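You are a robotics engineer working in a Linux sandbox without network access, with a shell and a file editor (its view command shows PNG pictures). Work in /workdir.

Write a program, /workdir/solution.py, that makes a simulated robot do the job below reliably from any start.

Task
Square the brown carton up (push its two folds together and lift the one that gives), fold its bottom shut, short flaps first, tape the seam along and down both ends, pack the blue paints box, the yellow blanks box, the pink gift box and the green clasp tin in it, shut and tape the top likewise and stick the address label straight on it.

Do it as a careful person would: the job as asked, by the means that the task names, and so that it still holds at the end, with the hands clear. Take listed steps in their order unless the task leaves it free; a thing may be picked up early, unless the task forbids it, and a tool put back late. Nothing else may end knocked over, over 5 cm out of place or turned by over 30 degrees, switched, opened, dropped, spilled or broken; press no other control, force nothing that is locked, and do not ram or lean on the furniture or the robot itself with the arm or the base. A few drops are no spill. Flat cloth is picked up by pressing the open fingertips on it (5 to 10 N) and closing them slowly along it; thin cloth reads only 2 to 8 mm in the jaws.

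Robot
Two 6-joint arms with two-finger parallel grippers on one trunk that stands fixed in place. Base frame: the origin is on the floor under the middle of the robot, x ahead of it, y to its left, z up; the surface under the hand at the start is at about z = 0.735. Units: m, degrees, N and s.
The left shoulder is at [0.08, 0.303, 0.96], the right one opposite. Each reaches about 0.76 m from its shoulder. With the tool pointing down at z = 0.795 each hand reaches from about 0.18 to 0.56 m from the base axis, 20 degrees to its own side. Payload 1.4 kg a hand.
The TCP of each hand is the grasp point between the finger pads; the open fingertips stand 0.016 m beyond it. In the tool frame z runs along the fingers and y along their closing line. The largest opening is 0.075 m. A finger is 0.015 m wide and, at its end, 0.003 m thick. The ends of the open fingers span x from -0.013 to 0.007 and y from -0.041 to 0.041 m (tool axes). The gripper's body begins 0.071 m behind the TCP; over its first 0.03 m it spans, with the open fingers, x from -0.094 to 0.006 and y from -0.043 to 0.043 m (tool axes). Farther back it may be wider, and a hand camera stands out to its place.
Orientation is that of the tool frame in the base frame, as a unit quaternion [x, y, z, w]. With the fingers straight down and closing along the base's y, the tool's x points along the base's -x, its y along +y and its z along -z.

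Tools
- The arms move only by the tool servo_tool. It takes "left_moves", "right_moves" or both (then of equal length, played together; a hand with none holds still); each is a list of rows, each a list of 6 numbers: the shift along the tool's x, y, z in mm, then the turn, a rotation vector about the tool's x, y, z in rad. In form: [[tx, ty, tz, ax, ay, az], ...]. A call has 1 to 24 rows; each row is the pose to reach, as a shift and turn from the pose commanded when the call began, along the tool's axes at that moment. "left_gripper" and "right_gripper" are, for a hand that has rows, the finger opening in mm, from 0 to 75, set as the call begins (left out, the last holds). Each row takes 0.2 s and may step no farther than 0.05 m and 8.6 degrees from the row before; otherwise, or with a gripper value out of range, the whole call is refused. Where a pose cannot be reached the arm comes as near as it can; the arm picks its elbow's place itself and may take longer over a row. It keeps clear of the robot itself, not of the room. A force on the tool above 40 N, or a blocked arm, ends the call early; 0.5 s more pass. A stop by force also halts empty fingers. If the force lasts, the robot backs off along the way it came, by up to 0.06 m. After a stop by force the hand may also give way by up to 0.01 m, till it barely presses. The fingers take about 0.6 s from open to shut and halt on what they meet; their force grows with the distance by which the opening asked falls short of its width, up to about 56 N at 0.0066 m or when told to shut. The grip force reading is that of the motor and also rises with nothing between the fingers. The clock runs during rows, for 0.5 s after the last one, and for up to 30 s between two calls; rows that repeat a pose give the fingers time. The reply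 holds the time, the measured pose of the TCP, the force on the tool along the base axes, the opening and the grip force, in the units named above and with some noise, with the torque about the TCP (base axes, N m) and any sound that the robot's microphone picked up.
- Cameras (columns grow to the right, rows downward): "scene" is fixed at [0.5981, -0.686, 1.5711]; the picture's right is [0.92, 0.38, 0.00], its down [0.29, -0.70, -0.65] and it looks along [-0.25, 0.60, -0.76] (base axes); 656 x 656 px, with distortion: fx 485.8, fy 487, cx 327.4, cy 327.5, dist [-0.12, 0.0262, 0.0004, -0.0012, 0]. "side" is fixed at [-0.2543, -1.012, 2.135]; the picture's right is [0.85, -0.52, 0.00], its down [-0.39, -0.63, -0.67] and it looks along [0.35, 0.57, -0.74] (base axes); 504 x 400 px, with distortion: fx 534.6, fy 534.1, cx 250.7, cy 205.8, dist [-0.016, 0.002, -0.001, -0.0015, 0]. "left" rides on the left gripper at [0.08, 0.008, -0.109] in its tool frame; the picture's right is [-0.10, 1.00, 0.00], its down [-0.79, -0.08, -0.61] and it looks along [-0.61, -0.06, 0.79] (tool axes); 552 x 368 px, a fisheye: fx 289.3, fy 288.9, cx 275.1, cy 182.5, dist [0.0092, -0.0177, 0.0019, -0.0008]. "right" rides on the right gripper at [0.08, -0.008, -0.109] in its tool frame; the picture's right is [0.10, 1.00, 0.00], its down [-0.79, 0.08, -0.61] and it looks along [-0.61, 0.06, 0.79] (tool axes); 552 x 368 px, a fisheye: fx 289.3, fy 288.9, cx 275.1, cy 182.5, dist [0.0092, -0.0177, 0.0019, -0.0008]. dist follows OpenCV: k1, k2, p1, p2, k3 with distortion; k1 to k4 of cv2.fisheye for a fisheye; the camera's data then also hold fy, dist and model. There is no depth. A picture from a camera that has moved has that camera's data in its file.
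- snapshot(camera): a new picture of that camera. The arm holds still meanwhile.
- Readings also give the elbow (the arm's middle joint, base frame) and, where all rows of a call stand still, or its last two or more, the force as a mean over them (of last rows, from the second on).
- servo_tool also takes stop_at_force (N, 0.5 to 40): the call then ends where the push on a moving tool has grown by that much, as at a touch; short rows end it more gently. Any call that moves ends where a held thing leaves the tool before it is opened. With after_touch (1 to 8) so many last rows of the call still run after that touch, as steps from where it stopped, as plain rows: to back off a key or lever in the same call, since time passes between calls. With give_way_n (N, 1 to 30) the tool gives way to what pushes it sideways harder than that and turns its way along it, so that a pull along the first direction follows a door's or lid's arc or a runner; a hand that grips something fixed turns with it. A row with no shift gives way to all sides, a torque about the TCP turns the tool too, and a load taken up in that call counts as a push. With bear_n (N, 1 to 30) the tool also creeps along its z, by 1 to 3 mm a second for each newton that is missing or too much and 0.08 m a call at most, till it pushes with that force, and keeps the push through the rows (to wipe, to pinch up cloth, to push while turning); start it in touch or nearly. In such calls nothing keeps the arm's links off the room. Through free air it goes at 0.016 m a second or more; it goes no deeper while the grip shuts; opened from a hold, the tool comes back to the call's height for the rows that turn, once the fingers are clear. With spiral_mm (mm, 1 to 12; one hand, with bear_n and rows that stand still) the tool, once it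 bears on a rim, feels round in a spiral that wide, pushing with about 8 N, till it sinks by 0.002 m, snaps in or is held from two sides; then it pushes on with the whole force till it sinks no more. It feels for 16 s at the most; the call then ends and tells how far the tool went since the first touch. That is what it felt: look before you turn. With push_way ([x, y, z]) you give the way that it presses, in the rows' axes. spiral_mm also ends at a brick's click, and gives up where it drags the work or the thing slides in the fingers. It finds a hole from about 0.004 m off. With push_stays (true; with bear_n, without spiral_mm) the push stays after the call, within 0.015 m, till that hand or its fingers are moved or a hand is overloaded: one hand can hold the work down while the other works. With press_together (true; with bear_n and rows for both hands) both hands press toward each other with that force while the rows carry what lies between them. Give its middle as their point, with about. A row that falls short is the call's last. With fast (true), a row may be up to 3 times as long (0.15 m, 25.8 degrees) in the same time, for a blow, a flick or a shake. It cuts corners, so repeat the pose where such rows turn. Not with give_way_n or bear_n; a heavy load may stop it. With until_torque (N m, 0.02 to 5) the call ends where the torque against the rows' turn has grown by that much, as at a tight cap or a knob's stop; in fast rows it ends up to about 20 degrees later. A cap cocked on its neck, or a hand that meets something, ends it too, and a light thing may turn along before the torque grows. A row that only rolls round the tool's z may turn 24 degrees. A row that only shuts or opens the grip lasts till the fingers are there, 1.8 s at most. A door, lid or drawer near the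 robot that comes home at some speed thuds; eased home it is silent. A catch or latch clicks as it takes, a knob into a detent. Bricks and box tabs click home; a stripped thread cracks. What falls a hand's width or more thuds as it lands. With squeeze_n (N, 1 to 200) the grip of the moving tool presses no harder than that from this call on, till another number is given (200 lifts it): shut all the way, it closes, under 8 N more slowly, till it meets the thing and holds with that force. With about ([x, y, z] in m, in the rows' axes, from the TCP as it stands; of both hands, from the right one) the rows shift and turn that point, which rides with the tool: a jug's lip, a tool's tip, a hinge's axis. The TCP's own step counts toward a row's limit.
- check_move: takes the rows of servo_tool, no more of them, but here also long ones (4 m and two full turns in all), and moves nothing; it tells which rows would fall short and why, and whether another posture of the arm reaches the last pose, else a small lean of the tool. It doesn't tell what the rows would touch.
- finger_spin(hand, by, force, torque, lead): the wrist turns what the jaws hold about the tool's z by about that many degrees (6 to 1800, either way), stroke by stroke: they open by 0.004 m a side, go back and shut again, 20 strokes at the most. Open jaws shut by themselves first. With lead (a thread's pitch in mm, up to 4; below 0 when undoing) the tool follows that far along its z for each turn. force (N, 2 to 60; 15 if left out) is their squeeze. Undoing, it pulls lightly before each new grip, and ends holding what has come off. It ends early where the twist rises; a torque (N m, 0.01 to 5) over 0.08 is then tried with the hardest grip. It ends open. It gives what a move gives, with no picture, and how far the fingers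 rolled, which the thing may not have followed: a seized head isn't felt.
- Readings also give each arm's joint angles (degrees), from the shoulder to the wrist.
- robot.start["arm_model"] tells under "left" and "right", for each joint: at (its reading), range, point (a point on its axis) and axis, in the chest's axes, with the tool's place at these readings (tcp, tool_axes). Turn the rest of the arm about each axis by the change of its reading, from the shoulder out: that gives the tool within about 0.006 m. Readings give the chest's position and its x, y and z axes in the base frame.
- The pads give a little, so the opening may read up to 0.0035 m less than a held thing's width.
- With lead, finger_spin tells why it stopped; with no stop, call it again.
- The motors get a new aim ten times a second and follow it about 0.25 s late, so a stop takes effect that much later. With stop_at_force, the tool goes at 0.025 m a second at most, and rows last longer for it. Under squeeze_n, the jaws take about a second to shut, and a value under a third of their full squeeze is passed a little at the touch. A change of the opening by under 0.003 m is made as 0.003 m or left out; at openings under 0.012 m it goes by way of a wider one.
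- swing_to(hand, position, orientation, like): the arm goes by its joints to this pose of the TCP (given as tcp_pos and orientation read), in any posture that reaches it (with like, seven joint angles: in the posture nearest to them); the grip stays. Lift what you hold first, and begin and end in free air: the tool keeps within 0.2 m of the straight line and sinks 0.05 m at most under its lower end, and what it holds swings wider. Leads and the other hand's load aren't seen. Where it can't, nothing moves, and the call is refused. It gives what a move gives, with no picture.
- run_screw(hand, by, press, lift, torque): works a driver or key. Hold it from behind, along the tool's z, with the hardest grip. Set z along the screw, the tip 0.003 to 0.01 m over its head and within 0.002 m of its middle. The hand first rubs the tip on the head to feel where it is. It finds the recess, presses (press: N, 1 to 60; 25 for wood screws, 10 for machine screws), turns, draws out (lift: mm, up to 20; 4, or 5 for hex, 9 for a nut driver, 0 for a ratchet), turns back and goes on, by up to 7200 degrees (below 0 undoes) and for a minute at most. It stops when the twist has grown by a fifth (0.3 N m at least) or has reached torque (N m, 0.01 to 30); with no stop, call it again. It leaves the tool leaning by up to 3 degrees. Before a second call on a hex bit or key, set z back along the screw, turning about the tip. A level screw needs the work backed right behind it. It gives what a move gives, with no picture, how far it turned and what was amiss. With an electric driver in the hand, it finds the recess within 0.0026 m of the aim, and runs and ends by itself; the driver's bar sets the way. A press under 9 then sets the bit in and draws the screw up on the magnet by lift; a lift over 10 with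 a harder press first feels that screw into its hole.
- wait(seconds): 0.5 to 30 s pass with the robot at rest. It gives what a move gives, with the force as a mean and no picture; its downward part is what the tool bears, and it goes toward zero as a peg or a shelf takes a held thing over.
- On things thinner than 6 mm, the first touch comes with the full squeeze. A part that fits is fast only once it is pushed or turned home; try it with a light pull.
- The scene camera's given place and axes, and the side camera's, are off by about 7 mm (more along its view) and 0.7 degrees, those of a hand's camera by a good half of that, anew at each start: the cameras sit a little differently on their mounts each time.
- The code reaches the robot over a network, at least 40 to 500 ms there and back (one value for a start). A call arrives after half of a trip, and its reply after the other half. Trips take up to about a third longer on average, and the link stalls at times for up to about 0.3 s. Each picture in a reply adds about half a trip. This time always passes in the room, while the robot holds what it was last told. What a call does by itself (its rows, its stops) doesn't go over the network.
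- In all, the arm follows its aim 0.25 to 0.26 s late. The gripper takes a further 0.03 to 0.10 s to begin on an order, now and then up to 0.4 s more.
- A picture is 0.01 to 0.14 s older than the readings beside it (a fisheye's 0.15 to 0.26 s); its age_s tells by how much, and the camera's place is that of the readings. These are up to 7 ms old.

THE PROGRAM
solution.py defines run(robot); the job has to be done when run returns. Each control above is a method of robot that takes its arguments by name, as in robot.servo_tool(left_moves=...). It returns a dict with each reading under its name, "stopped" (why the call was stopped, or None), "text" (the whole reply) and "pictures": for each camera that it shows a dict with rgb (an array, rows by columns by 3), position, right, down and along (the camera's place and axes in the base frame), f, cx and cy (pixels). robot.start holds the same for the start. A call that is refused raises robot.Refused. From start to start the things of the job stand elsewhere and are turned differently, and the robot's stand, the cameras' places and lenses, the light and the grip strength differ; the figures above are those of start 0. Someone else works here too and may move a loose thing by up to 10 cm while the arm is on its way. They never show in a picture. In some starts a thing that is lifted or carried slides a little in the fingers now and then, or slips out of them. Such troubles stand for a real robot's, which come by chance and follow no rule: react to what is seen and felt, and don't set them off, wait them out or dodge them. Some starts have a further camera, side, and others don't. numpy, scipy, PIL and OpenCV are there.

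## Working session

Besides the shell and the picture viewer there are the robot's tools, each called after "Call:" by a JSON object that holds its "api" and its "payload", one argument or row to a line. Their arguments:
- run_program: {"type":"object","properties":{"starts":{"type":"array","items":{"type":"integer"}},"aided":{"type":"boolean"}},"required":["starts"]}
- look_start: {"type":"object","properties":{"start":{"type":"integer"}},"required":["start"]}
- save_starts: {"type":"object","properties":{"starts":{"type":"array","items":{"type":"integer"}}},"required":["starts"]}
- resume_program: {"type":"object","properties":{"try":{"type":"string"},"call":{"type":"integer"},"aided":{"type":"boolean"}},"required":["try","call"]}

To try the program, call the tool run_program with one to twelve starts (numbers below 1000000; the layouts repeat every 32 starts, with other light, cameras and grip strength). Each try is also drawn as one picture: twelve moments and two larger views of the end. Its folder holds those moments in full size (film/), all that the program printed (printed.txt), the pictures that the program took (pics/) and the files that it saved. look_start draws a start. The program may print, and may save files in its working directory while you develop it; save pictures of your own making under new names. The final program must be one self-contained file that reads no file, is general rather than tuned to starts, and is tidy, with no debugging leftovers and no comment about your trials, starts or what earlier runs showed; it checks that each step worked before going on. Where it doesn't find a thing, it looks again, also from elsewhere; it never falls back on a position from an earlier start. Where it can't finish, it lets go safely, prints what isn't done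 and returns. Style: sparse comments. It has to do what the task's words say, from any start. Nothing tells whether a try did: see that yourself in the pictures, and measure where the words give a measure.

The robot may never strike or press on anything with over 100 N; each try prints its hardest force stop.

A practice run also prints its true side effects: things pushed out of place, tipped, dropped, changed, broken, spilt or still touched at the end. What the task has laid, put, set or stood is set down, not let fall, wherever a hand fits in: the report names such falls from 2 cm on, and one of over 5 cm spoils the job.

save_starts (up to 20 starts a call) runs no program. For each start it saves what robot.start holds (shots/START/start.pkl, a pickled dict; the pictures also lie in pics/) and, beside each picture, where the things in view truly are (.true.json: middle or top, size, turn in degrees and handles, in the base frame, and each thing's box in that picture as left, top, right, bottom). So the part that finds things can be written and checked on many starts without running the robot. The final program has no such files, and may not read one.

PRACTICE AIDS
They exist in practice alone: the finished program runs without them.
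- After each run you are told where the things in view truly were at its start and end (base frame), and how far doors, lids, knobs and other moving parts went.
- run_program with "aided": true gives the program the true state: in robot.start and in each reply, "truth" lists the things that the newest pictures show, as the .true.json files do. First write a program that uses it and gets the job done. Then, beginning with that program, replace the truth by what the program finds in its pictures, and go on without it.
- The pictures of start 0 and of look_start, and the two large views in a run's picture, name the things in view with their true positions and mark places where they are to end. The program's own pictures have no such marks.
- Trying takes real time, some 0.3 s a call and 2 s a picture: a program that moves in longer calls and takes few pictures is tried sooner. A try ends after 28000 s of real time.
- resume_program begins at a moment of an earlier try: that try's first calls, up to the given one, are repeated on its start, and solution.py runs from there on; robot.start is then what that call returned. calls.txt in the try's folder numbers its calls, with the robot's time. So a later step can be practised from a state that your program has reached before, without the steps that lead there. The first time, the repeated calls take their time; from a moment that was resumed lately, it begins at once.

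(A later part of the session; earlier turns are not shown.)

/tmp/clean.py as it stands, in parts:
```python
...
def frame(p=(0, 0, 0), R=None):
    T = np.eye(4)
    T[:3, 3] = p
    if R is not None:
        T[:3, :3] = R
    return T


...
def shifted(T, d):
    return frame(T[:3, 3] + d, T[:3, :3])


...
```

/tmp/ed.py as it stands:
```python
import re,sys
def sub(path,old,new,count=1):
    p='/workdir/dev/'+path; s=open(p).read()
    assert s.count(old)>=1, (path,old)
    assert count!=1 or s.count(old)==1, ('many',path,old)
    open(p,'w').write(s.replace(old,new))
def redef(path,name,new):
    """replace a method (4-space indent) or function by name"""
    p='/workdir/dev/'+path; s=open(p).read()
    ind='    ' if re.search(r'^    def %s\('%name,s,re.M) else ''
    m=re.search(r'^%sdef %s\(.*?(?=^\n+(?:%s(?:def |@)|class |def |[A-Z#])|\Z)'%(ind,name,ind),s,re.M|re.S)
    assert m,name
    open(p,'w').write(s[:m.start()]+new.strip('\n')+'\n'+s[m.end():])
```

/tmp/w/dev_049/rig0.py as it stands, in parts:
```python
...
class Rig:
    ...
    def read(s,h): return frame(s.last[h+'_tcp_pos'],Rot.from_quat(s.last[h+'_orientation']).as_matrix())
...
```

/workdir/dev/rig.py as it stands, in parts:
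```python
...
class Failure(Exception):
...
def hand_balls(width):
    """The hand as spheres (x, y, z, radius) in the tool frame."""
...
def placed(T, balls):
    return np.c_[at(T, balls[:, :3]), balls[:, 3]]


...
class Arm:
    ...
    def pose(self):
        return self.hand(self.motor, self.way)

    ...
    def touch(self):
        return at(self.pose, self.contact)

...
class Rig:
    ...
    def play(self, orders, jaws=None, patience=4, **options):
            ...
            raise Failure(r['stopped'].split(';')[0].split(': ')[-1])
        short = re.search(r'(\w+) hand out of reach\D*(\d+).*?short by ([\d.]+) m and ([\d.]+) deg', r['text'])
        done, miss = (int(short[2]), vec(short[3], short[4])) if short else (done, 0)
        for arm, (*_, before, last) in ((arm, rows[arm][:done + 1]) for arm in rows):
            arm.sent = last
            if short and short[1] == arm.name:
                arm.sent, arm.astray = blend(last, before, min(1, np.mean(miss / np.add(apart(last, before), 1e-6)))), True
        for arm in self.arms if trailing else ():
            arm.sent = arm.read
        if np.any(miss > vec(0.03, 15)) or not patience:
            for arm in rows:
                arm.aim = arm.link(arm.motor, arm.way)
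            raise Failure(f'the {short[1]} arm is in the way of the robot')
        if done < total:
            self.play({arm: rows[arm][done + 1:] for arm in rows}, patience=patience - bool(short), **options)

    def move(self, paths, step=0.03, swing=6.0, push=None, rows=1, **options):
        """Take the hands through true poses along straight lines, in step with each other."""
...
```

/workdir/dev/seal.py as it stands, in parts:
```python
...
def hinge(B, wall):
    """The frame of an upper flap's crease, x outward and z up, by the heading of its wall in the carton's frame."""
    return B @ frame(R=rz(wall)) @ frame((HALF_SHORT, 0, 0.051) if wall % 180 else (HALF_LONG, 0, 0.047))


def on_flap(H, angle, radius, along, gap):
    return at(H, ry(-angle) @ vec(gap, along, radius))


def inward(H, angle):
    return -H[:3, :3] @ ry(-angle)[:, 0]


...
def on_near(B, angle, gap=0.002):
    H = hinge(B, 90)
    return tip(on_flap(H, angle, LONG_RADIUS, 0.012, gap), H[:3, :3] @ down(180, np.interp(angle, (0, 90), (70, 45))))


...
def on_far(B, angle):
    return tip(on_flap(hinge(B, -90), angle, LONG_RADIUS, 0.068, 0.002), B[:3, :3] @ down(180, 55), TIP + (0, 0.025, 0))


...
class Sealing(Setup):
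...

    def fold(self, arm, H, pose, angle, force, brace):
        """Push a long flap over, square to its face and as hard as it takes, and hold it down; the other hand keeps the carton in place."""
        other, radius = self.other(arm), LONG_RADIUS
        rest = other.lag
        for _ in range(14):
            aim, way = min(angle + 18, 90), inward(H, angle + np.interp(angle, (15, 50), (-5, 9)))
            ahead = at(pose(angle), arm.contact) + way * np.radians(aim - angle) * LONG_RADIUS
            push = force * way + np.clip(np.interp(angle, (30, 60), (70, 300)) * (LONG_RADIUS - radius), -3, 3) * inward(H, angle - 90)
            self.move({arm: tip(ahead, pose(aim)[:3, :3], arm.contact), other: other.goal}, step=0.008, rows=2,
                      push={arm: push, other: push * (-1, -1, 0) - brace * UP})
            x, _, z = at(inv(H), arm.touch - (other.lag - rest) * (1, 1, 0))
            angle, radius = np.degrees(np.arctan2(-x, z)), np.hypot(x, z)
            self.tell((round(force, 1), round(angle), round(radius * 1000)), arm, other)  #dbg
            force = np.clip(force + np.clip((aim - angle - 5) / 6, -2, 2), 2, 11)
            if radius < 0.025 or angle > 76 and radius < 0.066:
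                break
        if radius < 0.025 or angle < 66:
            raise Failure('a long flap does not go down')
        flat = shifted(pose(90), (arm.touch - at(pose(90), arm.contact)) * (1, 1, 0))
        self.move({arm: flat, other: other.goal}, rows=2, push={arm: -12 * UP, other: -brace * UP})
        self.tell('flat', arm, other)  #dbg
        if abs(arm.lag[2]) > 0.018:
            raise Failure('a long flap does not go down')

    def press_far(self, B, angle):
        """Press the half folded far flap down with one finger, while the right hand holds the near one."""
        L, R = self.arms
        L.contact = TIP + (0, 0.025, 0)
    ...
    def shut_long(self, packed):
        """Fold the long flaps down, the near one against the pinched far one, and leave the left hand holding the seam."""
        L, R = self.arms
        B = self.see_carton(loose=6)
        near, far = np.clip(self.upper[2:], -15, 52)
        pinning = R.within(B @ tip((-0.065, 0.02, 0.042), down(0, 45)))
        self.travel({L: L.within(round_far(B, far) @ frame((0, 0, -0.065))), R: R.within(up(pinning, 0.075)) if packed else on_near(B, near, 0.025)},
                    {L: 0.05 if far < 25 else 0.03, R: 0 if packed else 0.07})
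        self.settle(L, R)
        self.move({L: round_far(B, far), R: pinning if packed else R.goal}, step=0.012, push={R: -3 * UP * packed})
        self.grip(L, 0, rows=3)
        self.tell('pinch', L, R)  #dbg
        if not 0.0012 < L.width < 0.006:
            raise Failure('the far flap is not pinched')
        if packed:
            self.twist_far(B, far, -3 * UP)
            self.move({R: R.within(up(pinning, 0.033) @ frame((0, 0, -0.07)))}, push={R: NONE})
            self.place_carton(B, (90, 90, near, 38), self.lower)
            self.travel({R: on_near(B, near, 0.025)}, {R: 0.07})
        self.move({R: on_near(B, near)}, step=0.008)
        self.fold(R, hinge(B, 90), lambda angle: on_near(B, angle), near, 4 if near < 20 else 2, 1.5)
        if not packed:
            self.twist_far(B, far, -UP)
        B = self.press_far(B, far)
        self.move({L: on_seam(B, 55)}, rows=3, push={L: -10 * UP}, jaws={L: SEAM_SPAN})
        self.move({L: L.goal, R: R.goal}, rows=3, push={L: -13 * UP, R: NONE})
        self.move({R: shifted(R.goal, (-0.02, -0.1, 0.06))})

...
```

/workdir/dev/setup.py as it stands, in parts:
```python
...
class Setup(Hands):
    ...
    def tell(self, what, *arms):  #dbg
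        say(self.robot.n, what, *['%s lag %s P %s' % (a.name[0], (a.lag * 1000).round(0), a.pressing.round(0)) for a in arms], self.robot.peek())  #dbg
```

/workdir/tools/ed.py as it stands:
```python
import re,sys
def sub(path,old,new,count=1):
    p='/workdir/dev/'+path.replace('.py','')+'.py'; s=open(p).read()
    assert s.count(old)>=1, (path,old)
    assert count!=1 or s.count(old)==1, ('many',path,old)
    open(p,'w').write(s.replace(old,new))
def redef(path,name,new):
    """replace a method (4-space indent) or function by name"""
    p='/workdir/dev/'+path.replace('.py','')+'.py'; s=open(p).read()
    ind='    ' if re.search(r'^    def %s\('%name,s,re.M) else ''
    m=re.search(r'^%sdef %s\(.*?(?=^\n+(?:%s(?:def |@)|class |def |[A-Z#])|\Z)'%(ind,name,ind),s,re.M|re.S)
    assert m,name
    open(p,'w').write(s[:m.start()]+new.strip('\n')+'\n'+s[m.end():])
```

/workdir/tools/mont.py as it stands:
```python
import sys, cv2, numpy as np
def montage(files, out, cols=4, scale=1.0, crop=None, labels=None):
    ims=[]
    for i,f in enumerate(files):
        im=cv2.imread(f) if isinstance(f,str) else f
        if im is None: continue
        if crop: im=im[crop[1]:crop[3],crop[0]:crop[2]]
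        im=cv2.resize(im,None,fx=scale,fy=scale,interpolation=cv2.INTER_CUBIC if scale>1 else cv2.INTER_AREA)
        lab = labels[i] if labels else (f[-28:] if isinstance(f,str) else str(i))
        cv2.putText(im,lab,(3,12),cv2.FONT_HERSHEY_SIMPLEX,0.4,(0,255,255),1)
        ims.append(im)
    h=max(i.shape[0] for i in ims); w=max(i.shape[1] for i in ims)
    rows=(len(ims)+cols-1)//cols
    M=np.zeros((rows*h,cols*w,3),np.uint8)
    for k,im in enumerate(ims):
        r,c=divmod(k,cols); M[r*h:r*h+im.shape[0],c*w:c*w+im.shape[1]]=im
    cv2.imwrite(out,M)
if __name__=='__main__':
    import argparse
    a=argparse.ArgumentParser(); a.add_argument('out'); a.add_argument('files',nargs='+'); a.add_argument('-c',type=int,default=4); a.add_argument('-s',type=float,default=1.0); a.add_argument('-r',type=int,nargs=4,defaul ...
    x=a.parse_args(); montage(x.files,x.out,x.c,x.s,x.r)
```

```bash
cd /workdir && cat > /tmp/e.py <<'E'
exec(open('tools/ed.py').read())
sub('rig',"""            arm.sent = arm.read
""","""            arm.sent, arm.astray = arm.read, True
""")
E
python3 /tmp/e.py; for r in 089_start51 089_start63; do grep -n -B22 -A3 "long flap does not go down\|hand on something outside); the" runs/$r/log.txt | grep -v "^--\|\^\^\|File\|raise\|rig.Fail" | cut -c1-170 | head -32; done
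```

```text
117-267 (np.float64(8.0), 34, 62) r lag [-1.  7.  5.] P [ 7.  2. -5.] l lag [ 6.  3. -4.] P [-9. -1.  1.] 
118-268 (np.float64(8.5), 46, 57) r lag [-2.  5.  1.] P [ 7.  2. -5.] l lag [ 5.  2. -3.] P [-8. -1.  1.] 
119-269 (np.float64(8.6), 58, 56) r lag [-1.  7.  3.] P [ 5.  1. -7.] l lag [ 6.  2. -3.] P [-7. -1.  1.] 
120-270 (np.float64(8.8), 74, 54) r lag [-2.  7. -0.] P [ 3. -0. -7.] l lag [ 5.  2. -3.] P [-6. -0.  0.] 
121-271 (np.float64(8.4), 84, 59) r lag [5. 4. 4.] P [ 1.  0. -7.] l lag [ 5.  2. -2.] P [-4. -0. -0.] 
122-272 flat r lag [-1.  1.  2.] P [  2.   1. -12.] l lag [ 5.  2. -2.] P [-2.  1. -1.] 
123-273 twist l lag [ 0.  1. -1.] P [-1.  0. -1.] 
124-276 carton [ 0.426 -0.005] [113.  -2.  90.  93.  90.  25.] 0.92/119/0.8 0.69/74/0.7 | C[0.5, 0.032, 0.861] y113 t90 bbfk=90.5 btfk=6.9 bwk=88.3 fbf=24.4 ftf=2.8 lbf=9
125-277 (3, 43, 64) l lag [1. 1. 5.] P [-1. -2. -3.] r lag [ 2.  0. -1.] P [  1.   1. -11.] 
126-278 (np.float64(3.0), 47, 59) l lag [ 7.  2. 11.] P [ 0. -3. -6.] r lag [ 0.  0. -2.] P [  0.  -0. -11.] 
127-279 (np.float64(4.6), 53, 60) l lag [ 5.  1. 10.] P [-1. -3. -6.] r lag [ 1.  0. -2.] P [  1.   1. -11.] 
128-280 (np.float64(5.7), 55, 60) l lag [ 6.  1. 14.] P [  1.  -4. -10.] r lag [ 1.  0. -2.] P [  1.   0. -11.] 
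129-281 (np.float64(7.4), 61, 59) l lag [ 5.  0. 11.] P [ -0.  -4. -11.] r lag [ 1.  0. -2.] P [  1.   1. -11.] 
130-282 (np.float64(8.7), 62, 57) l lag [ 6.  0. 14.] P [  0.  -4. -13.] r lag [ 1.  0. -2.] P [  1.   0. -11.] 
131-283 (np.float64(10.6), 64, 57) l lag [ 7.  1. 14.] P [  0.  -5. -15.] r lag [ 2.  0. -2.] P [  2.   1. -11.] 
132-284 (np.float64(11.0), 64, 57) l lag [ 7.  1. 15.] P [ -0.  -5. -15.] r lag [ 2.  0. -2.] P [  2.   1. -11.] 
133-285 (np.float64(11.0), 64, 57) l lag [ 7.  1. 15.] P [  0.  -5. -15.] r lag [ 1.  0. -2.] P [  2.   1. -11.] 
134-286 (np.float64(11.0), 64, 57) l lag [ 7.  1. 15.] P [  0.  -5. -15.] r lag [ 1.  0. -2.] P [  2.   1. -11.] 
135-287 (np.float64(11.0), 64, 57) l lag [ 7.  1. 15.] P [ -0.  -5. -15.] r lag [ 1.  0. -2.] P [  2.   1. -11.] 
136-288 (np.float64(11.0), 65, 57) l lag [ 7.  0. 15.] P [ -0.  -5. -15.] r lag [ 1.  0. -2.] P [  2.   1. -11.] 
137-289 (np.float64(11.0), 64, 56) l lag [ 7.  1. 15.] P [ -0.  -5. -15.] r lag [ 1.  0. -2.] P [  2.   1. -11.] 
138-290 (np.float64(11.0), 64, 57) l lag [ 8.  0. 15.] P [ -0.  -5. -15.] r lag [ 2.  0. -2.] P [  2.   1. -11.] 
139:!! tape_end (0.055,) a long flap does not go down
140-82, in tape_end
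141-    self.shut_long(packed)
144-    B = self.press_far(B, far)
146-    self.fold(L, hinge(B, -90), lambda angle: on_far(B, angle), 30, 3, 12)
151-
152-  flaps 51,32:0.93/323 51,32:0.93/323 89,32:0.88/291 89,32:0.88/291
153-300 carton [ 0.403 -0.015] [115.  -1.  89.  93.  52.  33.] 0.89/163/1.0 0.98/160/1.0 | C[0.477, 0.021, 0.861] y115 t90 bbfk=52.2 bwk=89 fbf=32.6 lbf=92.8 rbf=92.7 rw=
274-631 (4, 18, 78) r lag [ 7.  7. 16.] P [ 2.  0. -0.] l lag [-2.  2. -4.] P [-3. -2. -1.] 
275-632 (np.float64(3.0), 32, 71) r lag [3. 5. 9.] P [ 3.  1. -3.] l lag [-2.  3. -4.] P [-2. -2. -1.] 
276-633 (np.float64(2.7), 45, 70) r lag [ 3.  6. 11.] P [ 3.  1. -5.] l lag [-2.  3. -4.] P [-1. -1. -1.] 
277-634 (np.float64(2.8), 56, 67) r lag [ 4.  7. 10.] P [ 0. -0. -5.] l lag [-1.  3. -3.] P [ 0. -1. -1.] 
278-635 (np.float64(3.0), 67, 62) r lag [3. 7. 8.] P [-1. -1. -5.] l lag [ 0.  5. -3.] P [ 1. -1. -1.] 
279-636 (np.float64(3.5), 77, 62) r lag [3. 7. 7.] P [-1. -1. -5.] l lag [-0.  4. -3.] P [ 1. -1. -2.] 
280-637 flat r lag [-1.  0. -0.] P [  2.   1. -11.] l lag [-0.  4. -3.] P [ 1. -1. -2.] 
281-640 carton [ 0.437 -0.008] [117.   2.  90.  91.  90.  23.] 0.89/86/0.7 0.98/51/0.7 | C[0.503, 0.029, 0.787] y-64 t90 bbfk=90 btfk=90.3 bwk=87.8 ftf=23.9 ltf=93 lw=92.
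282-641 (3, 42, 62) l lag [5. 1. 5.] P [-3. -2. -2.] r lag [3. 2. 1.] P [  1.   0. -10.] 
283-642 (np.float64(3.2), 45, 60) l lag [10.  2. 12.] P [-1. -3. -6.] r lag [2. 2. 0.] P [  0.  -0. -10.] 
284-643 (np.float64(4.8), 49, 59) l lag [10.  1. 11.] P [-2. -3. -7.] r lag [2. 2. 0.] P [  1.   0. -10.] 
285-644 (np.float64(6.3), 60, 59) l lag [ 7. -1.  7.] P [-4. -1. -6.] r lag [4. 2. 0.] P [  1.   0. -10.] 
286-645 (np.float64(6.7), 64, 57) l lag [ 8. -0. 12.] P [ -0.  -3. -10.] r lag [ 3.  2. -0.] P [ -0.  -0. -10.] 
287-646 (np.float64(8.2), 70, 53) l lag [ 8. -1.  8.] P [-3. -1. -9.] r lag [0. 1. 0.] P [  2.   1. -12.] 
288-647 (np.float64(9.3), 73, 53) l lag [ 9. -3. 12.] P [ -2.  -2. -11.] r lag [-1.  0.  0.] P [  3.   1. -12.] 
289-648 (np.float64(11.0), 74, 52) l lag [ 9. -2. 13.] P [ -2.  -2. -13.] r lag [-0. -0.  0.] P [  3.   1. -12.] 
290-649 (np.float64(11.0), 74, 52) l lag [ 9. -2. 13.] P [ -2.  -3. -13.] r lag [-0. -0.  0.] P [  3.   1. -12.] 
291-650 (np.float64(11.0), 73, 52) l lag [ 9. -3. 13.] P [ -2.  -2. -13.] r lag [-1.  0.  0.] P [  3.   1. -12.] 
292-651 (np.float64(11.0), 73, 52) l lag [ 9. -3. 13.] P [ -2.  -3. -13.] r lag [-1.  0.  0.] P [  3.   1. -12.] 
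293-652 (np.float64(11.0), 74, 52) l lag [ 9. -3. 13.] P [ -2.  -2. -13.] r lag [-1.  0.  0.] P [  3.   1. -12.] 
294-653 (np.float64(11.0), 74, 52) l lag [ 9. -3. 13.] P [ -2.  -2. -13.] r lag [-1.  0.  0.] P [  3.   1. -12.] 
295-654 (np.float64(11.0), 74, 52) l lag [ 9. -3. 13.] P [ -2.  -2. -13.] r lag [-1.  0.  0.] P [  3.   1. -12.] 
296:  [655] servo_tool stopped in row 2 (left hand): the arm was blocked (hand on something outside); the commanded pose is now the measured one []
297:STOP stopped in row 2 (left hand): the arm was blocked (hand on something outside); the commanded pose is now the measured one
298-!! tape_end (0.055,) the arm was blocked (hand on something outside)
299-le "/workdir/dev/rig.py", line 297, in move
300-    self.send(orders, **options)
```

```bash
cd /workdir && python3 - <<'E'
import sys; sys.path.insert(0,'dev')
from work import *
B=frame((0.43,0,0.862),rz(112))
Rb=placed(on_near(B,90),hand_balls(0.07))
print('R tips',at(inv(B)@on_near(B,90),[(-0.003,0.035,0.016),(-0.003,-0.035,0.016)]).round(3))
for a in (30,45,55,65,75,90):
    T=on_far(B,a); Lb=placed(T,hand_balls(0.05))
    d=cdist(Lb[:,:3],Rb[:,:3])-Lb[:,3:]-Rb[:,3]
    i,j=np.unravel_index(d.argmin(),d.shape)
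    print(a,'L tips',at(inv(B)@T,[(-0.003,0.025,0.016),(-0.003,-0.025,0.016)]).round(3).tolist(),'gap',d.min().round(4),at(inv(B),Lb[i,:3]).round(3),at(inv(B),Rb[j,:3]).round(3))
E
ls runs/089_start51/snaps | sed -n '1,200p' | grep -E "02[7-9]" | head; ls runs/089_start51/film
```

```text
R tips [[ 0.023  0.018  0.053]
 [-0.047  0.018  0.053]]
30 L tips [[0.068, -0.048, 0.101], [0.068, 0.002, 0.101]] gap 0.0266 [0.076 0.007 0.144] [0.034 0.025 0.148]
45 L tips [[0.068, -0.036, 0.093], [0.068, 0.014, 0.093]] gap 0.0252 [0.076 0.02  0.135] [0.034 0.025 0.148]
55 L tips [[0.068, -0.029, 0.085], [0.068, 0.021, 0.085]] gap 0.0253 [0.076 0.026 0.128] [0.034 0.039 0.133]
65 L tips [[0.068, -0.024, 0.077], [0.068, 0.026, 0.077]] gap 0.026 [0.076 0.031 0.119] [0.034 0.039 0.133]
75 L tips [[0.068, -0.02, 0.068], [0.068, 0.03, 0.068]] gap 0.0274 [0.083 0.038 0.133] [0.034 0.039 0.133]
90 L tips [[0.068, -0.018, 0.053], [0.068, 0.032, 0.053]] gap 0.0291 [0.083 0.04  0.119] [0.035 0.053 0.119]
0028_left.pkl
0028_left.png
0275_scene.pkl
0275_scene.png
0276_side.pkl
0276_side.png
0297_scene.pkl
0297_scene.png
0298_side.pkl
0298_side.png
00_0s.png
01_386s.png
02_697s.png
03_825s.png
04_1043s.png
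05_1208s.png
06_1280s.png
07_1409s.png
08_1481s.png
09_1562s.png
10_1648s.png
11_1722s.png
```

```bash
cd /workdir && python3 tools/mont.py v/a.png runs/089_start51/snaps/0275_scene.png runs/089_start63/snaps/0639_scene.png -c 2 -s 3 -r 260 160 520 420; sed -n '/^26[0-7] /p' runs/089_start51/log.txt | cut -c1-200; grep -n "^29[01] \|^27[2-7] " runs/089_start51/trace.txt | cut -c1-200
```

```text
261 pinch l lag [ 1.  1. -1.] P [-0. -0. -0.] r lag [-1.  0. -2.] P [-0. -0.  0.] 
263 (4, 13, 81) r lag [ 4.  9. 20.] P [ 5.  2. -2.] l lag [ 4.  1. -2.] P [-6. -0.  0.] 
264 (np.float64(3.6), 12, 42) r lag [-12.  -1. -13.] P [ 7.  2. -3.] l lag [ 9.  4. -2.] P [-6.  0.  1.] 
265 (np.float64(5.6), 16, 46) r lag [ -8.   2. -10.] P [7. 2. 1.] l lag [ 9.  4. -3.] P [-9. -1.  1.] 
266 (np.float64(7.1), 24, 71) r lag [ 1.  9. 13.] P [ 8.  3. -2.] l lag [ 8.  3. -3.] P [-10.  -1.   1.] 
267 (np.float64(8.0), 34, 62) r lag [-1.  7.  5.] P [ 7.  2. -5.] l lag [ 6.  3. -4.] P [-9. -1.  1.] 
277:272 272 shut_long/fold/move r 2 ok q [ 43.  14. 112.  12. -14.  15.] dq [ 0.2 -0.4  0.5 -0.5 -0.1 -0.2] push [ -0.  -0. -12.] P [  1.8   1.  -11.9] F [-2.2 -1.3 11.4] w 0.0704
278:272 272 shut_long/fold/move l 2 ok q [-13.  16. 101.  24. -42.  38.] dq [ 0.1  0.1  0.7 -2.   0.9 -1.2] push [-0.  -0.  -1.5] P [-1.7  0.6 -0.6] F [-2.1  1.5  2.7] w 0.0025
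279:273 273 shut_long/twist_far/move l 19 ok q [-27.  -1. 136. -17. -15.  51.] dq [ 0.1  0.1  0.3 -0.6  0.3 -0.6] push [-0. -0. -1.] P [-0.8  0.2 -0.6] F [ 0.6 -0.2 -0.6] w 0.0025
280:274 274 shut_long/press_far/move l 8 ok q [-19.   6. 114.  17. -38.  33.] dq [ 0.3 -0.   0.3 -2.   0.6  0.2] push [0. 0. 0.] P [-1.6  0.2  0. ] F [-2.4  0.6 -0.9] w 0.0499
281:274 274 shut_long/press_far/move r 8 ok q [ 43.  14. 112.  12. -14.  15.] dq [ 0.1 -0.3  0.3 -0.1 -0.1 -0.1] push [ -0.  -0. -12.] P [  1.5   0.9 -12.2] F [-1.9 -0.9 12.6] w 0.0704
282:277 277 press_far/fold/move l 4 ok q [-22.   3. 120.  12. -35.  29.] dq [ 0.1 -0.8  0.2 -0.3  0.   0. ] push [-2.4 -1.  -1.5] P [-1.4 -2.2 -3.2] F [4.1 1.6 3.5] w 0.0499
283:277 277 press_far/fold/move r 4 ok q [ 43.  14. 112.  12. -14.  15.] dq [ 0.   0.5 -0.2 -0.2 -0.3 -0.3] push [  2.4   1.  -12. ] P [  1.5   0.6 -11.1] F [-1.1  0.2 10.4] w 0.0704
308:290 290 press_far/fold/move l 2 ok q [-24.   3. 127.   3. -34.  28.] dq [ 0.4 -1.3 -0.5 -1.   0.3 -0.5] push [ -3.1  -1.3 -10.4] P [ -0.3  -4.9 -14.7] F [-0.7  5.1 14.5] w 0.0501
309:290 290 press_far/fold/move r 2 ok q [ 43.  14. 112.  12. -14.  15.] dq [-0.1  0.7 -0.3 -0.2  0.  -1.2] push [  3.1   1.3 -12. ] P [  1.8   0.7 -10.6] F [-3.2 -0.8 10.6] w 0.0702
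310:291 291 attempt/withdraw/move l 3 ok q [-24.   3. 127.   3. -34.  28.] dq [ 0.2 -1.2 -0.4 -3.3  1.2 -0.6] push [0. 0. 0.] P [-1.3 -0.3 -2.2] F [0.8 2.6 4.7] w 0.0621
```

View /workdir/v/a.png

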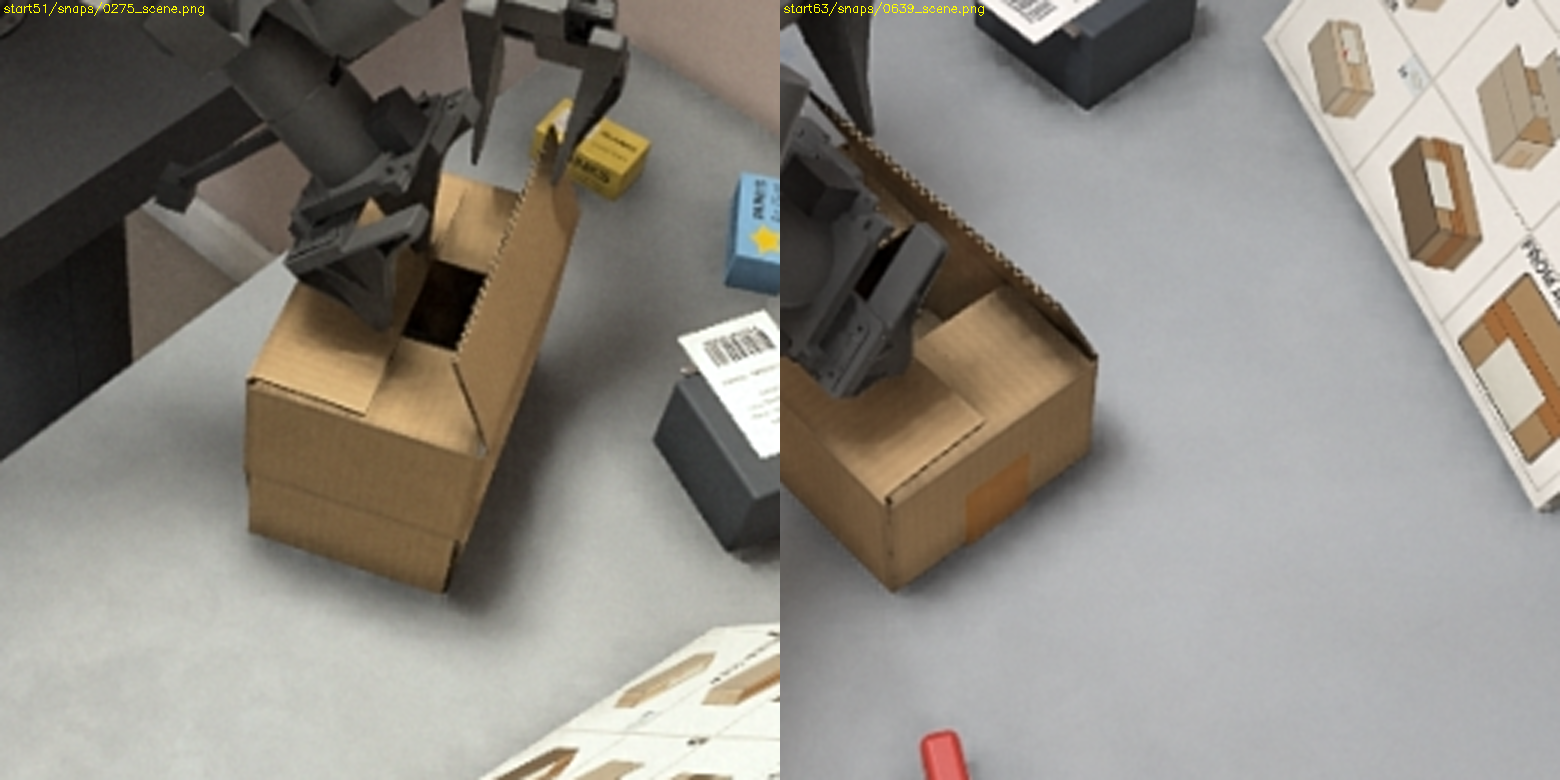

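```bash
cd /workdir && python3 - <<'E'
import re,glob
for f in sorted(glob.glob('runs/0[6-8]*/log.txt')):
    L=[l for l in open(f)]
    for i,l in enumerate(L):
        if re.match(r'\d+ flat r',l):
            m=re.match(r'\d+ \((?:np.float64\()?([\d.]+)\)?, (\d+), (\d+)\)',L[i-1])
            seq=[]
            for k in L[i+1:i+24]:
                n=re.match(r'\d+ \((?:np.float64\()?([\d.]+)\)?, (\d+), (\d+)\) l',k)
                if n: seq.append((n[1],n[2],n[3]))
                if 'flat l' in k: seq.append(k.split('P')[0].split('lag')[1]); 
                if 'room' in k: seq.append('ROOM'+k.split('P')[0].split('lag')[1])
                if k.startswith('!!') or 'hold' in k: break
            if m: print(f[5:17],m.groups(),l.split('P')[0].split('lag')[1],len(seq),seq[-3:])
E
```

```text
079_start102 ('8.7', '87', '56')  [-3. -4. -2.]  7 [('7.1', '63', '59'), ('8.3', '77', '60'), ' [-2. -3.  4.] ']
082_start132 ('10.3', '84', '58')  [ 1. -1.  1.]  8 [('8.5', '71', '60'), ('9.2', '83', '58'), ' [-2.  0.  3.] ']
082_start138 ('9.4', '83', '57')  [1. 1. 1.]  8 [('7.4', '83', '67'), ('7.2', '77', '45'), ' [-1. -2.  4.] ']
082_start138 ('4.8', '77', '61')  [-2. -0.  1.]  6 [('5.8', '67', '60'), ('5.5', '81', '61'), ' [ 1. -3.  4.] ']
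082_start141 ('9.2', '82', '52')  [-1. -2.  1.]  7 [('7.3', '75', '60'), ('6.3', '83', '60'), ' [-1. -1.  2.] ']
082_start141 ('4.5', '81', '62')  [-3.  0.  0.]  6 [('6.3', '62', '55'), ('6.3', '83', '64'), ' [ 3. -2.  3.] ']
088_start132 ('4.5', '83', '58')  [ 1. -3.  2.]  6 [('6.1', '63', '60'), ('6.2', '79', '59'), ' [-2. -0.  3.] ']
089_start43/ ('10.1', '76', '49')  [-1. -0.  2.]  7 [('7.1', '72', '61'), ('6.8', '84', '57'), ' [-2. -0.  2.] ']
089_start49/ ('11.0', '80', '46')  [-0.  1.  1.]  7 [('7.9', '60', '61'), ('8.8', '76', '61'), ' [ 0. -4.  4.] ']
089_start49/ ('4.3', '81', '62')  [-1. -3.  2.]  16 [('11.0', '75', '55'), ' [11. -2. 10.] ', 'ROOM [ 6. -3.  5.] ']
089_start51/ ('8.4', '84', '59')  [-1.  1.  2.]  14 [('11.0', '65', '57'), ('11.0', '64', '56'), ('11.0', '64', '57')]
089_start51/ ('2.0', '80', '58')  [-2.  2.  2.]  6 [('5.1', '67', '60'), ('5.6', '78', '57'), ' [-2. -3.  2.] ']
089_start51/ ('6.3', '84', '57')  [1. 1. 2.]  6 [('4.8', '71', '59'), ('4.8', '83', '57'), ' [-3.  0.  1.] ']
089_start63/ ('8.2', '86', '57')  [-1. -0. -1.]  7 [('7.8', '64', '56'), ('8.1', '82', '66'), ' [ 4. -2.  6.] ']
089_start63/ ('3.5', '77', '62')  [-1.  0. -0.]  14 [('11.0', '74', '52'), ('11.0', '74', '52'), ('11.0', '74', '52')]
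```

```bash
cd /workdir && cat > /tmp/e.py <<'E'
exec(open('tools/ed.py').read())
sub('seal',"""    return tip(on_flap(H, angle, LONG_RADIUS, 0.012, gap), H""","""    radius = np.interp(angle, (40, 70), (LONG_RADIUS, 0.05))
    return tip(on_flap(H, angle, radius, 0.012, gap), H""")
redef('seal','fold','''    def fold(self, arm, H, pose, angle, force, brace):
        """Push a long flap over, square to its face and as hard as it takes, and hold it down; the other hand keeps the carton in place."""
        def polar(p):
            x, _, z = at(inv(H), p)
            return np.degrees(np.arctan2(-x, z)), np.hypot(x, z)

        other, radius = self.other(arm), LONG_RADIUS
        rest = other.lag
        for _ in range(14):
            aim, way = min(angle + 18, 90), inward(H, angle + np.interp(angle, (15, 50), (-5, 9)))
            start = at(pose(angle), arm.contact)
            push = force * way + np.clip(np.interp(angle, (30, 60), (70, 300)) * (polar(start)[1] - radius), -3, 3) * inward(H, angle - 90)
            self.move({arm: tip(start + way * np.radians(aim - angle) * LONG_RADIUS, pose(aim)[:3, :3], arm.contact), other: other.goal},
                      step=0.008, rows=2, push={arm: push, other: push * (-1, -1, 0) - brace * UP})
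            before, (angle, radius) = angle, polar(arm.touch - (other.lag - rest) * (1, 1, 0))
            self.tell((round(force, 1), round(angle), round(radius * 1000)), arm, other)  #dbg
            if radius < 0.025 or angle > 76 and radius < 0.066 or force > 9 and 55 < angle < before + 2:
                break
            force = np.clip(force + np.clip((aim - angle - 5) / 6, -2, 2), 2, 11)
        if radius < 0.025 or angle < 55:
            raise Failure('a long flap does not go down')
        flat = shifted(pose(90), (arm.touch - at(pose(90), arm.contact)) * (1, 1, 0))
        self.move({arm: up(flat, max(0, arm.touch[2] - at(flat, arm.contact)[2] - 0.015)), other: other.goal}, rows=2,
                  push={arm: -12 * UP, other: -brace * UP})
        self.tell('flat', arm, other)  #dbg
        return arm.touch[2] - at(flat, arm.contact)[2]
''')
sub('seal',"""        self.fold(L, hinge(B, -90), lambda angle: on_far(B, angle), 30, 3, 12)
        if L.lag[2] > 0.007:
""","""        if self.fold(L, hinge(B, -90), lambda angle: on_far(B, angle), 30, 3, 12) > 0.007:
""")
sub('seal',"""        self.fold(R, hinge(B, 90), lambda angle: on_near(B, angle), near, 4 if near < 20 else 2, 1.5)
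""","""        if abs(self.fold(R, hinge(B, 90), lambda angle: on_near(B, angle), near, 4 if near < 20 else 2, 1.5)) > 0.016:
            raise Failure('a long flap does not go down')
""")
E
python3 /tmp/e.py; grep -n "inside" runs/08[29]*/log.txt runs/07[25]*/log.txt | grep -v "carton inside" | awk '{print $3,$4}' | sort | awk '{a[$1]=a[$1]" "$2} END{for(k in a)print k,a[k]}' | cut -c1-400
```

```text
yellow  0.0 0.0 16.799667 19.785856 23.166737 24.307419 25.52169 26.70649 33.40543 33.613636 44.361687 53.234238 63.12763 63.837524
pink  14.554707 15.977205 164.63388 175.54962 29.173244 44.396767 55.341022 59.240143 62.85456 64.18538 69.67459 74.16865 75.340355
green  32.870872 35.5297 36.992893 37.780464 38.986465 39.129025 39.402187 41.197765 42.6106 43.288395 43.423603
blue  40.652843 46.82521 67.15466 74.23336 78.10433 78.488716 79.80881 87.06027 91.14859 94.67775 95.6686 98.665695
```

```bash
cd /workdir && ls dev old tools | head -80 && wc -l dev/*.py && grep -n "lies_inside" -A28 dev/work.py | head -90
```

```text
dev:
__pycache__
cal.pkl
dbg.py
ex.py
eyes.py
geo.py
hands.py
harness.py
job.py
kin.py
layouts.pkl
plan.py
rig.py
rig0.py
seal.py
see.py
see0.py
setup.py
things.py
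vt.py
work.py

old:
clean_071.py
dev1
dev2
dev3
dev4
dev5
dev6
dev7
dev8

tools:
build.py
dry.py
ed.py
last.sh
layouts.py
lg.sh
log.sh
maps.py
mont.py
oracle_more.py
plan_test.py
rect.py
show.sh
snap.py
st.sh
tru.py
    28 dev/dbg.py
    85 dev/ex.py
   288 dev/eyes.py
   136 dev/geo.py
   266 dev/hands.py
    93 dev/harness.py
   188 dev/job.py
    50 dev/kin.py
    65 dev/plan.py
   409 dev/rig.py
    36 dev/rig0.py
   376 dev/seal.py
   236 dev/see.py
    70 dev/see0.py
   280 dev/setup.py
    90 dev/things.py
    46 dev/vt.py
   259 dev/work.py
  3001 total
86:    def lies_inside(self, name):
87-        """Whether the packing hand's camera shows one of the goods in the carton, from where it is or from above."""
88-        arm = self.packer(name)
89-        points = at(self.box, grid(np.arange(-0.105, 0.106, 0.005), np.arange(-0.07, 0.071, 0.005)))
90-        for again in (False, True):
91-            pic = self.peer(arm, self.box[:3, 3]) if again else self.look(arm.name)
92-            if pic:
93-                match, blue = (from_above([pic], tint, points)[0].astype(np.float32) for tint in (name, 'blue'))
94-                if name == 'yellow':
95-                    match *= 1 - cv2.dilate(blue, np.ones((5, 5)))
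96-                say('  inside', name, match.sum())  #dbg
97-                if match.sum() > 16:
98-                    return True
99-        return False
100-
101-    def stow(self, name):
102-        arm = self.packer(name)
103-        if not arm.held:
104:            if name not in self.space and self.lies_inside(name):
105-                return
106-            self.find_again(name)
107-            self.fetch(name)
108-        F, (entry, x, y, z, tilt) = up(self.see_carton(loose=4), TABLE - self.box[2, 3]), STOWAGE[name]
109-        facing = heading(-arm.hold[:3, 0])
110-        hold = frame(R=rz(90 + 90 * arm.side - facing + wrap(facing, 180) * (name != 'green'))) @ arm.hold
111-
112-        def pose(x, y, z, share=1.0, margin=0):
113-            return arm.within(F @ frame((x, y, z), rx(tilt * share)) @ hold, margin)
114-
115-        z += 0.025 * abs(np.sin(np.radians(tilt)))
116-        way = [pose(entry, 0, 0.215, 0, 6), pose(entry, 0.6 * y, 0.137, 0.6, 4), pose(x + 0.002, y, 0.097, 1, 2)]
117-        self.travel({arm: way[0]})
118-        self.settle(arm)
119-        self.move({arm: way[1:]}, step=0.015)
120-        self.settle(arm)
121-        self.tell('in', arm)  #dbg
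122-        self.move({arm: [pose(x + 0.002, y, z + 0.01), pose(x, y, z - 0.002)]}, step=0.011)
123-        self.tell('set', arm)  #dbg
124-        if arm.lag[2] > 0.017 or np.hypot(*arm.lag[:2]) > 0.025:
125-            self.move({arm: way[::-1]}, step=0.02)
126-            raise Failure(f'the {WORDS[name]} does not go in')
127-        self.unload(arm)
128-        self.grip(arm, arm.width + 0.011, rows=3)
129-        self.move({arm: [pose(x + 0.002, y, z + 0.03), *way[::-1]]}, step=0.02)
130-        self.tell('out', arm)  #dbg
131:        if not self.lies_inside(name):
132-            raise Failure(f'the {WORDS[name]} is not in the carton')
133-
134-    def pack(self):
135-        self.attempt(self.set_straight, SEAM)
136-        for name in STOWAGE:
137-            self.stand_aside(filling(self.space['carton'])[:, :3], [self.other(self.packer(name))])
138-            self.attempt(self.stow, name, tries=4)
139-            self.checkpoint(name)  #dbg
140-
141-    def return_gun(self):
142-        if 'gun' in self.home:
143-            self.attempt(self.move_gun, self.home['gun'], tries=4)
144-
145-    def peel_label(self, pinches):
146-        """Pinch the label's free end, deeper at each try, and lift it off the feeder; gives the hold."""
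147-        L, deep = self.L, next(pinches)
148-        self.check_on('label')
149-        A, roomy = planar(self.seen['label'], TABLE + LABEL_HIGH), self.roomy(L, 0.026, ('label',))
150-        holds = [tip((deep - 0.057, 0, 0), down(yaw, lean, -90)) for lean in (65, 72, 57, 50) for yaw in (0, 12, -12, 24, -24)]
151-        hold = next((h for h in holds if all(roomy(A @ h @ frame((0, 0, -back)), 3, 0.01) for back in (0, 0.06))), holds[0])
152-        self.travel({L: A @ hold @ frame((0, 0, -0.06))}, {L: 0.026})
153-        self.settle(L)
154-        pics, shape = [self.look(L.name)], SHAPES['label'].posed(lambda x: planar(x, TABLE + x[3]))
155-        starts = [seek(pics, shape, np.r_[self.seen['label'], z], 0.025, (-6, 0, 6)) for z in np.linspace(-0.02, 0.02, 9)]
156-        fit = Fit(pics, shape, max(starts, key=lambda x: likeness(pics, shape, x)), (0.01, 0.01, 5, 0.01), (14, 9, 6, 4, 3, 2.5))
157-        say('  close', self.seen['label'], fit.x, fit.support, fit.count, fit.shown)  #dbg
158-        if fit.support < 0.55:
159-            self.stand_aside(A[None, :3, 3], [L])
```

```bash
cd /workdir && sed -i 's/if match.sum() > 16:/if match.sum() > 8:/' dev/work.py && ls /tmp/all.txt && time python3 tools/dry.py work Job "$(cat /tmp/all.txt)" 14 16 20 2>&1 | tail -30
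```

```text
/tmp/all.txt
14 977s/11s play:l:arm=-18 play:r:arm=-18 play:l:fixed=-7 
16 1006s/13s play:l:arm=-18 play:r:arm=-18 play:l:fixed=-6 
20 1026s/13s play:l:arm=-18 play:r:arm=-18 play:l:fixed=-6 
real	0m38.569s
user	0m38.549s
sys	0m0.108s
```

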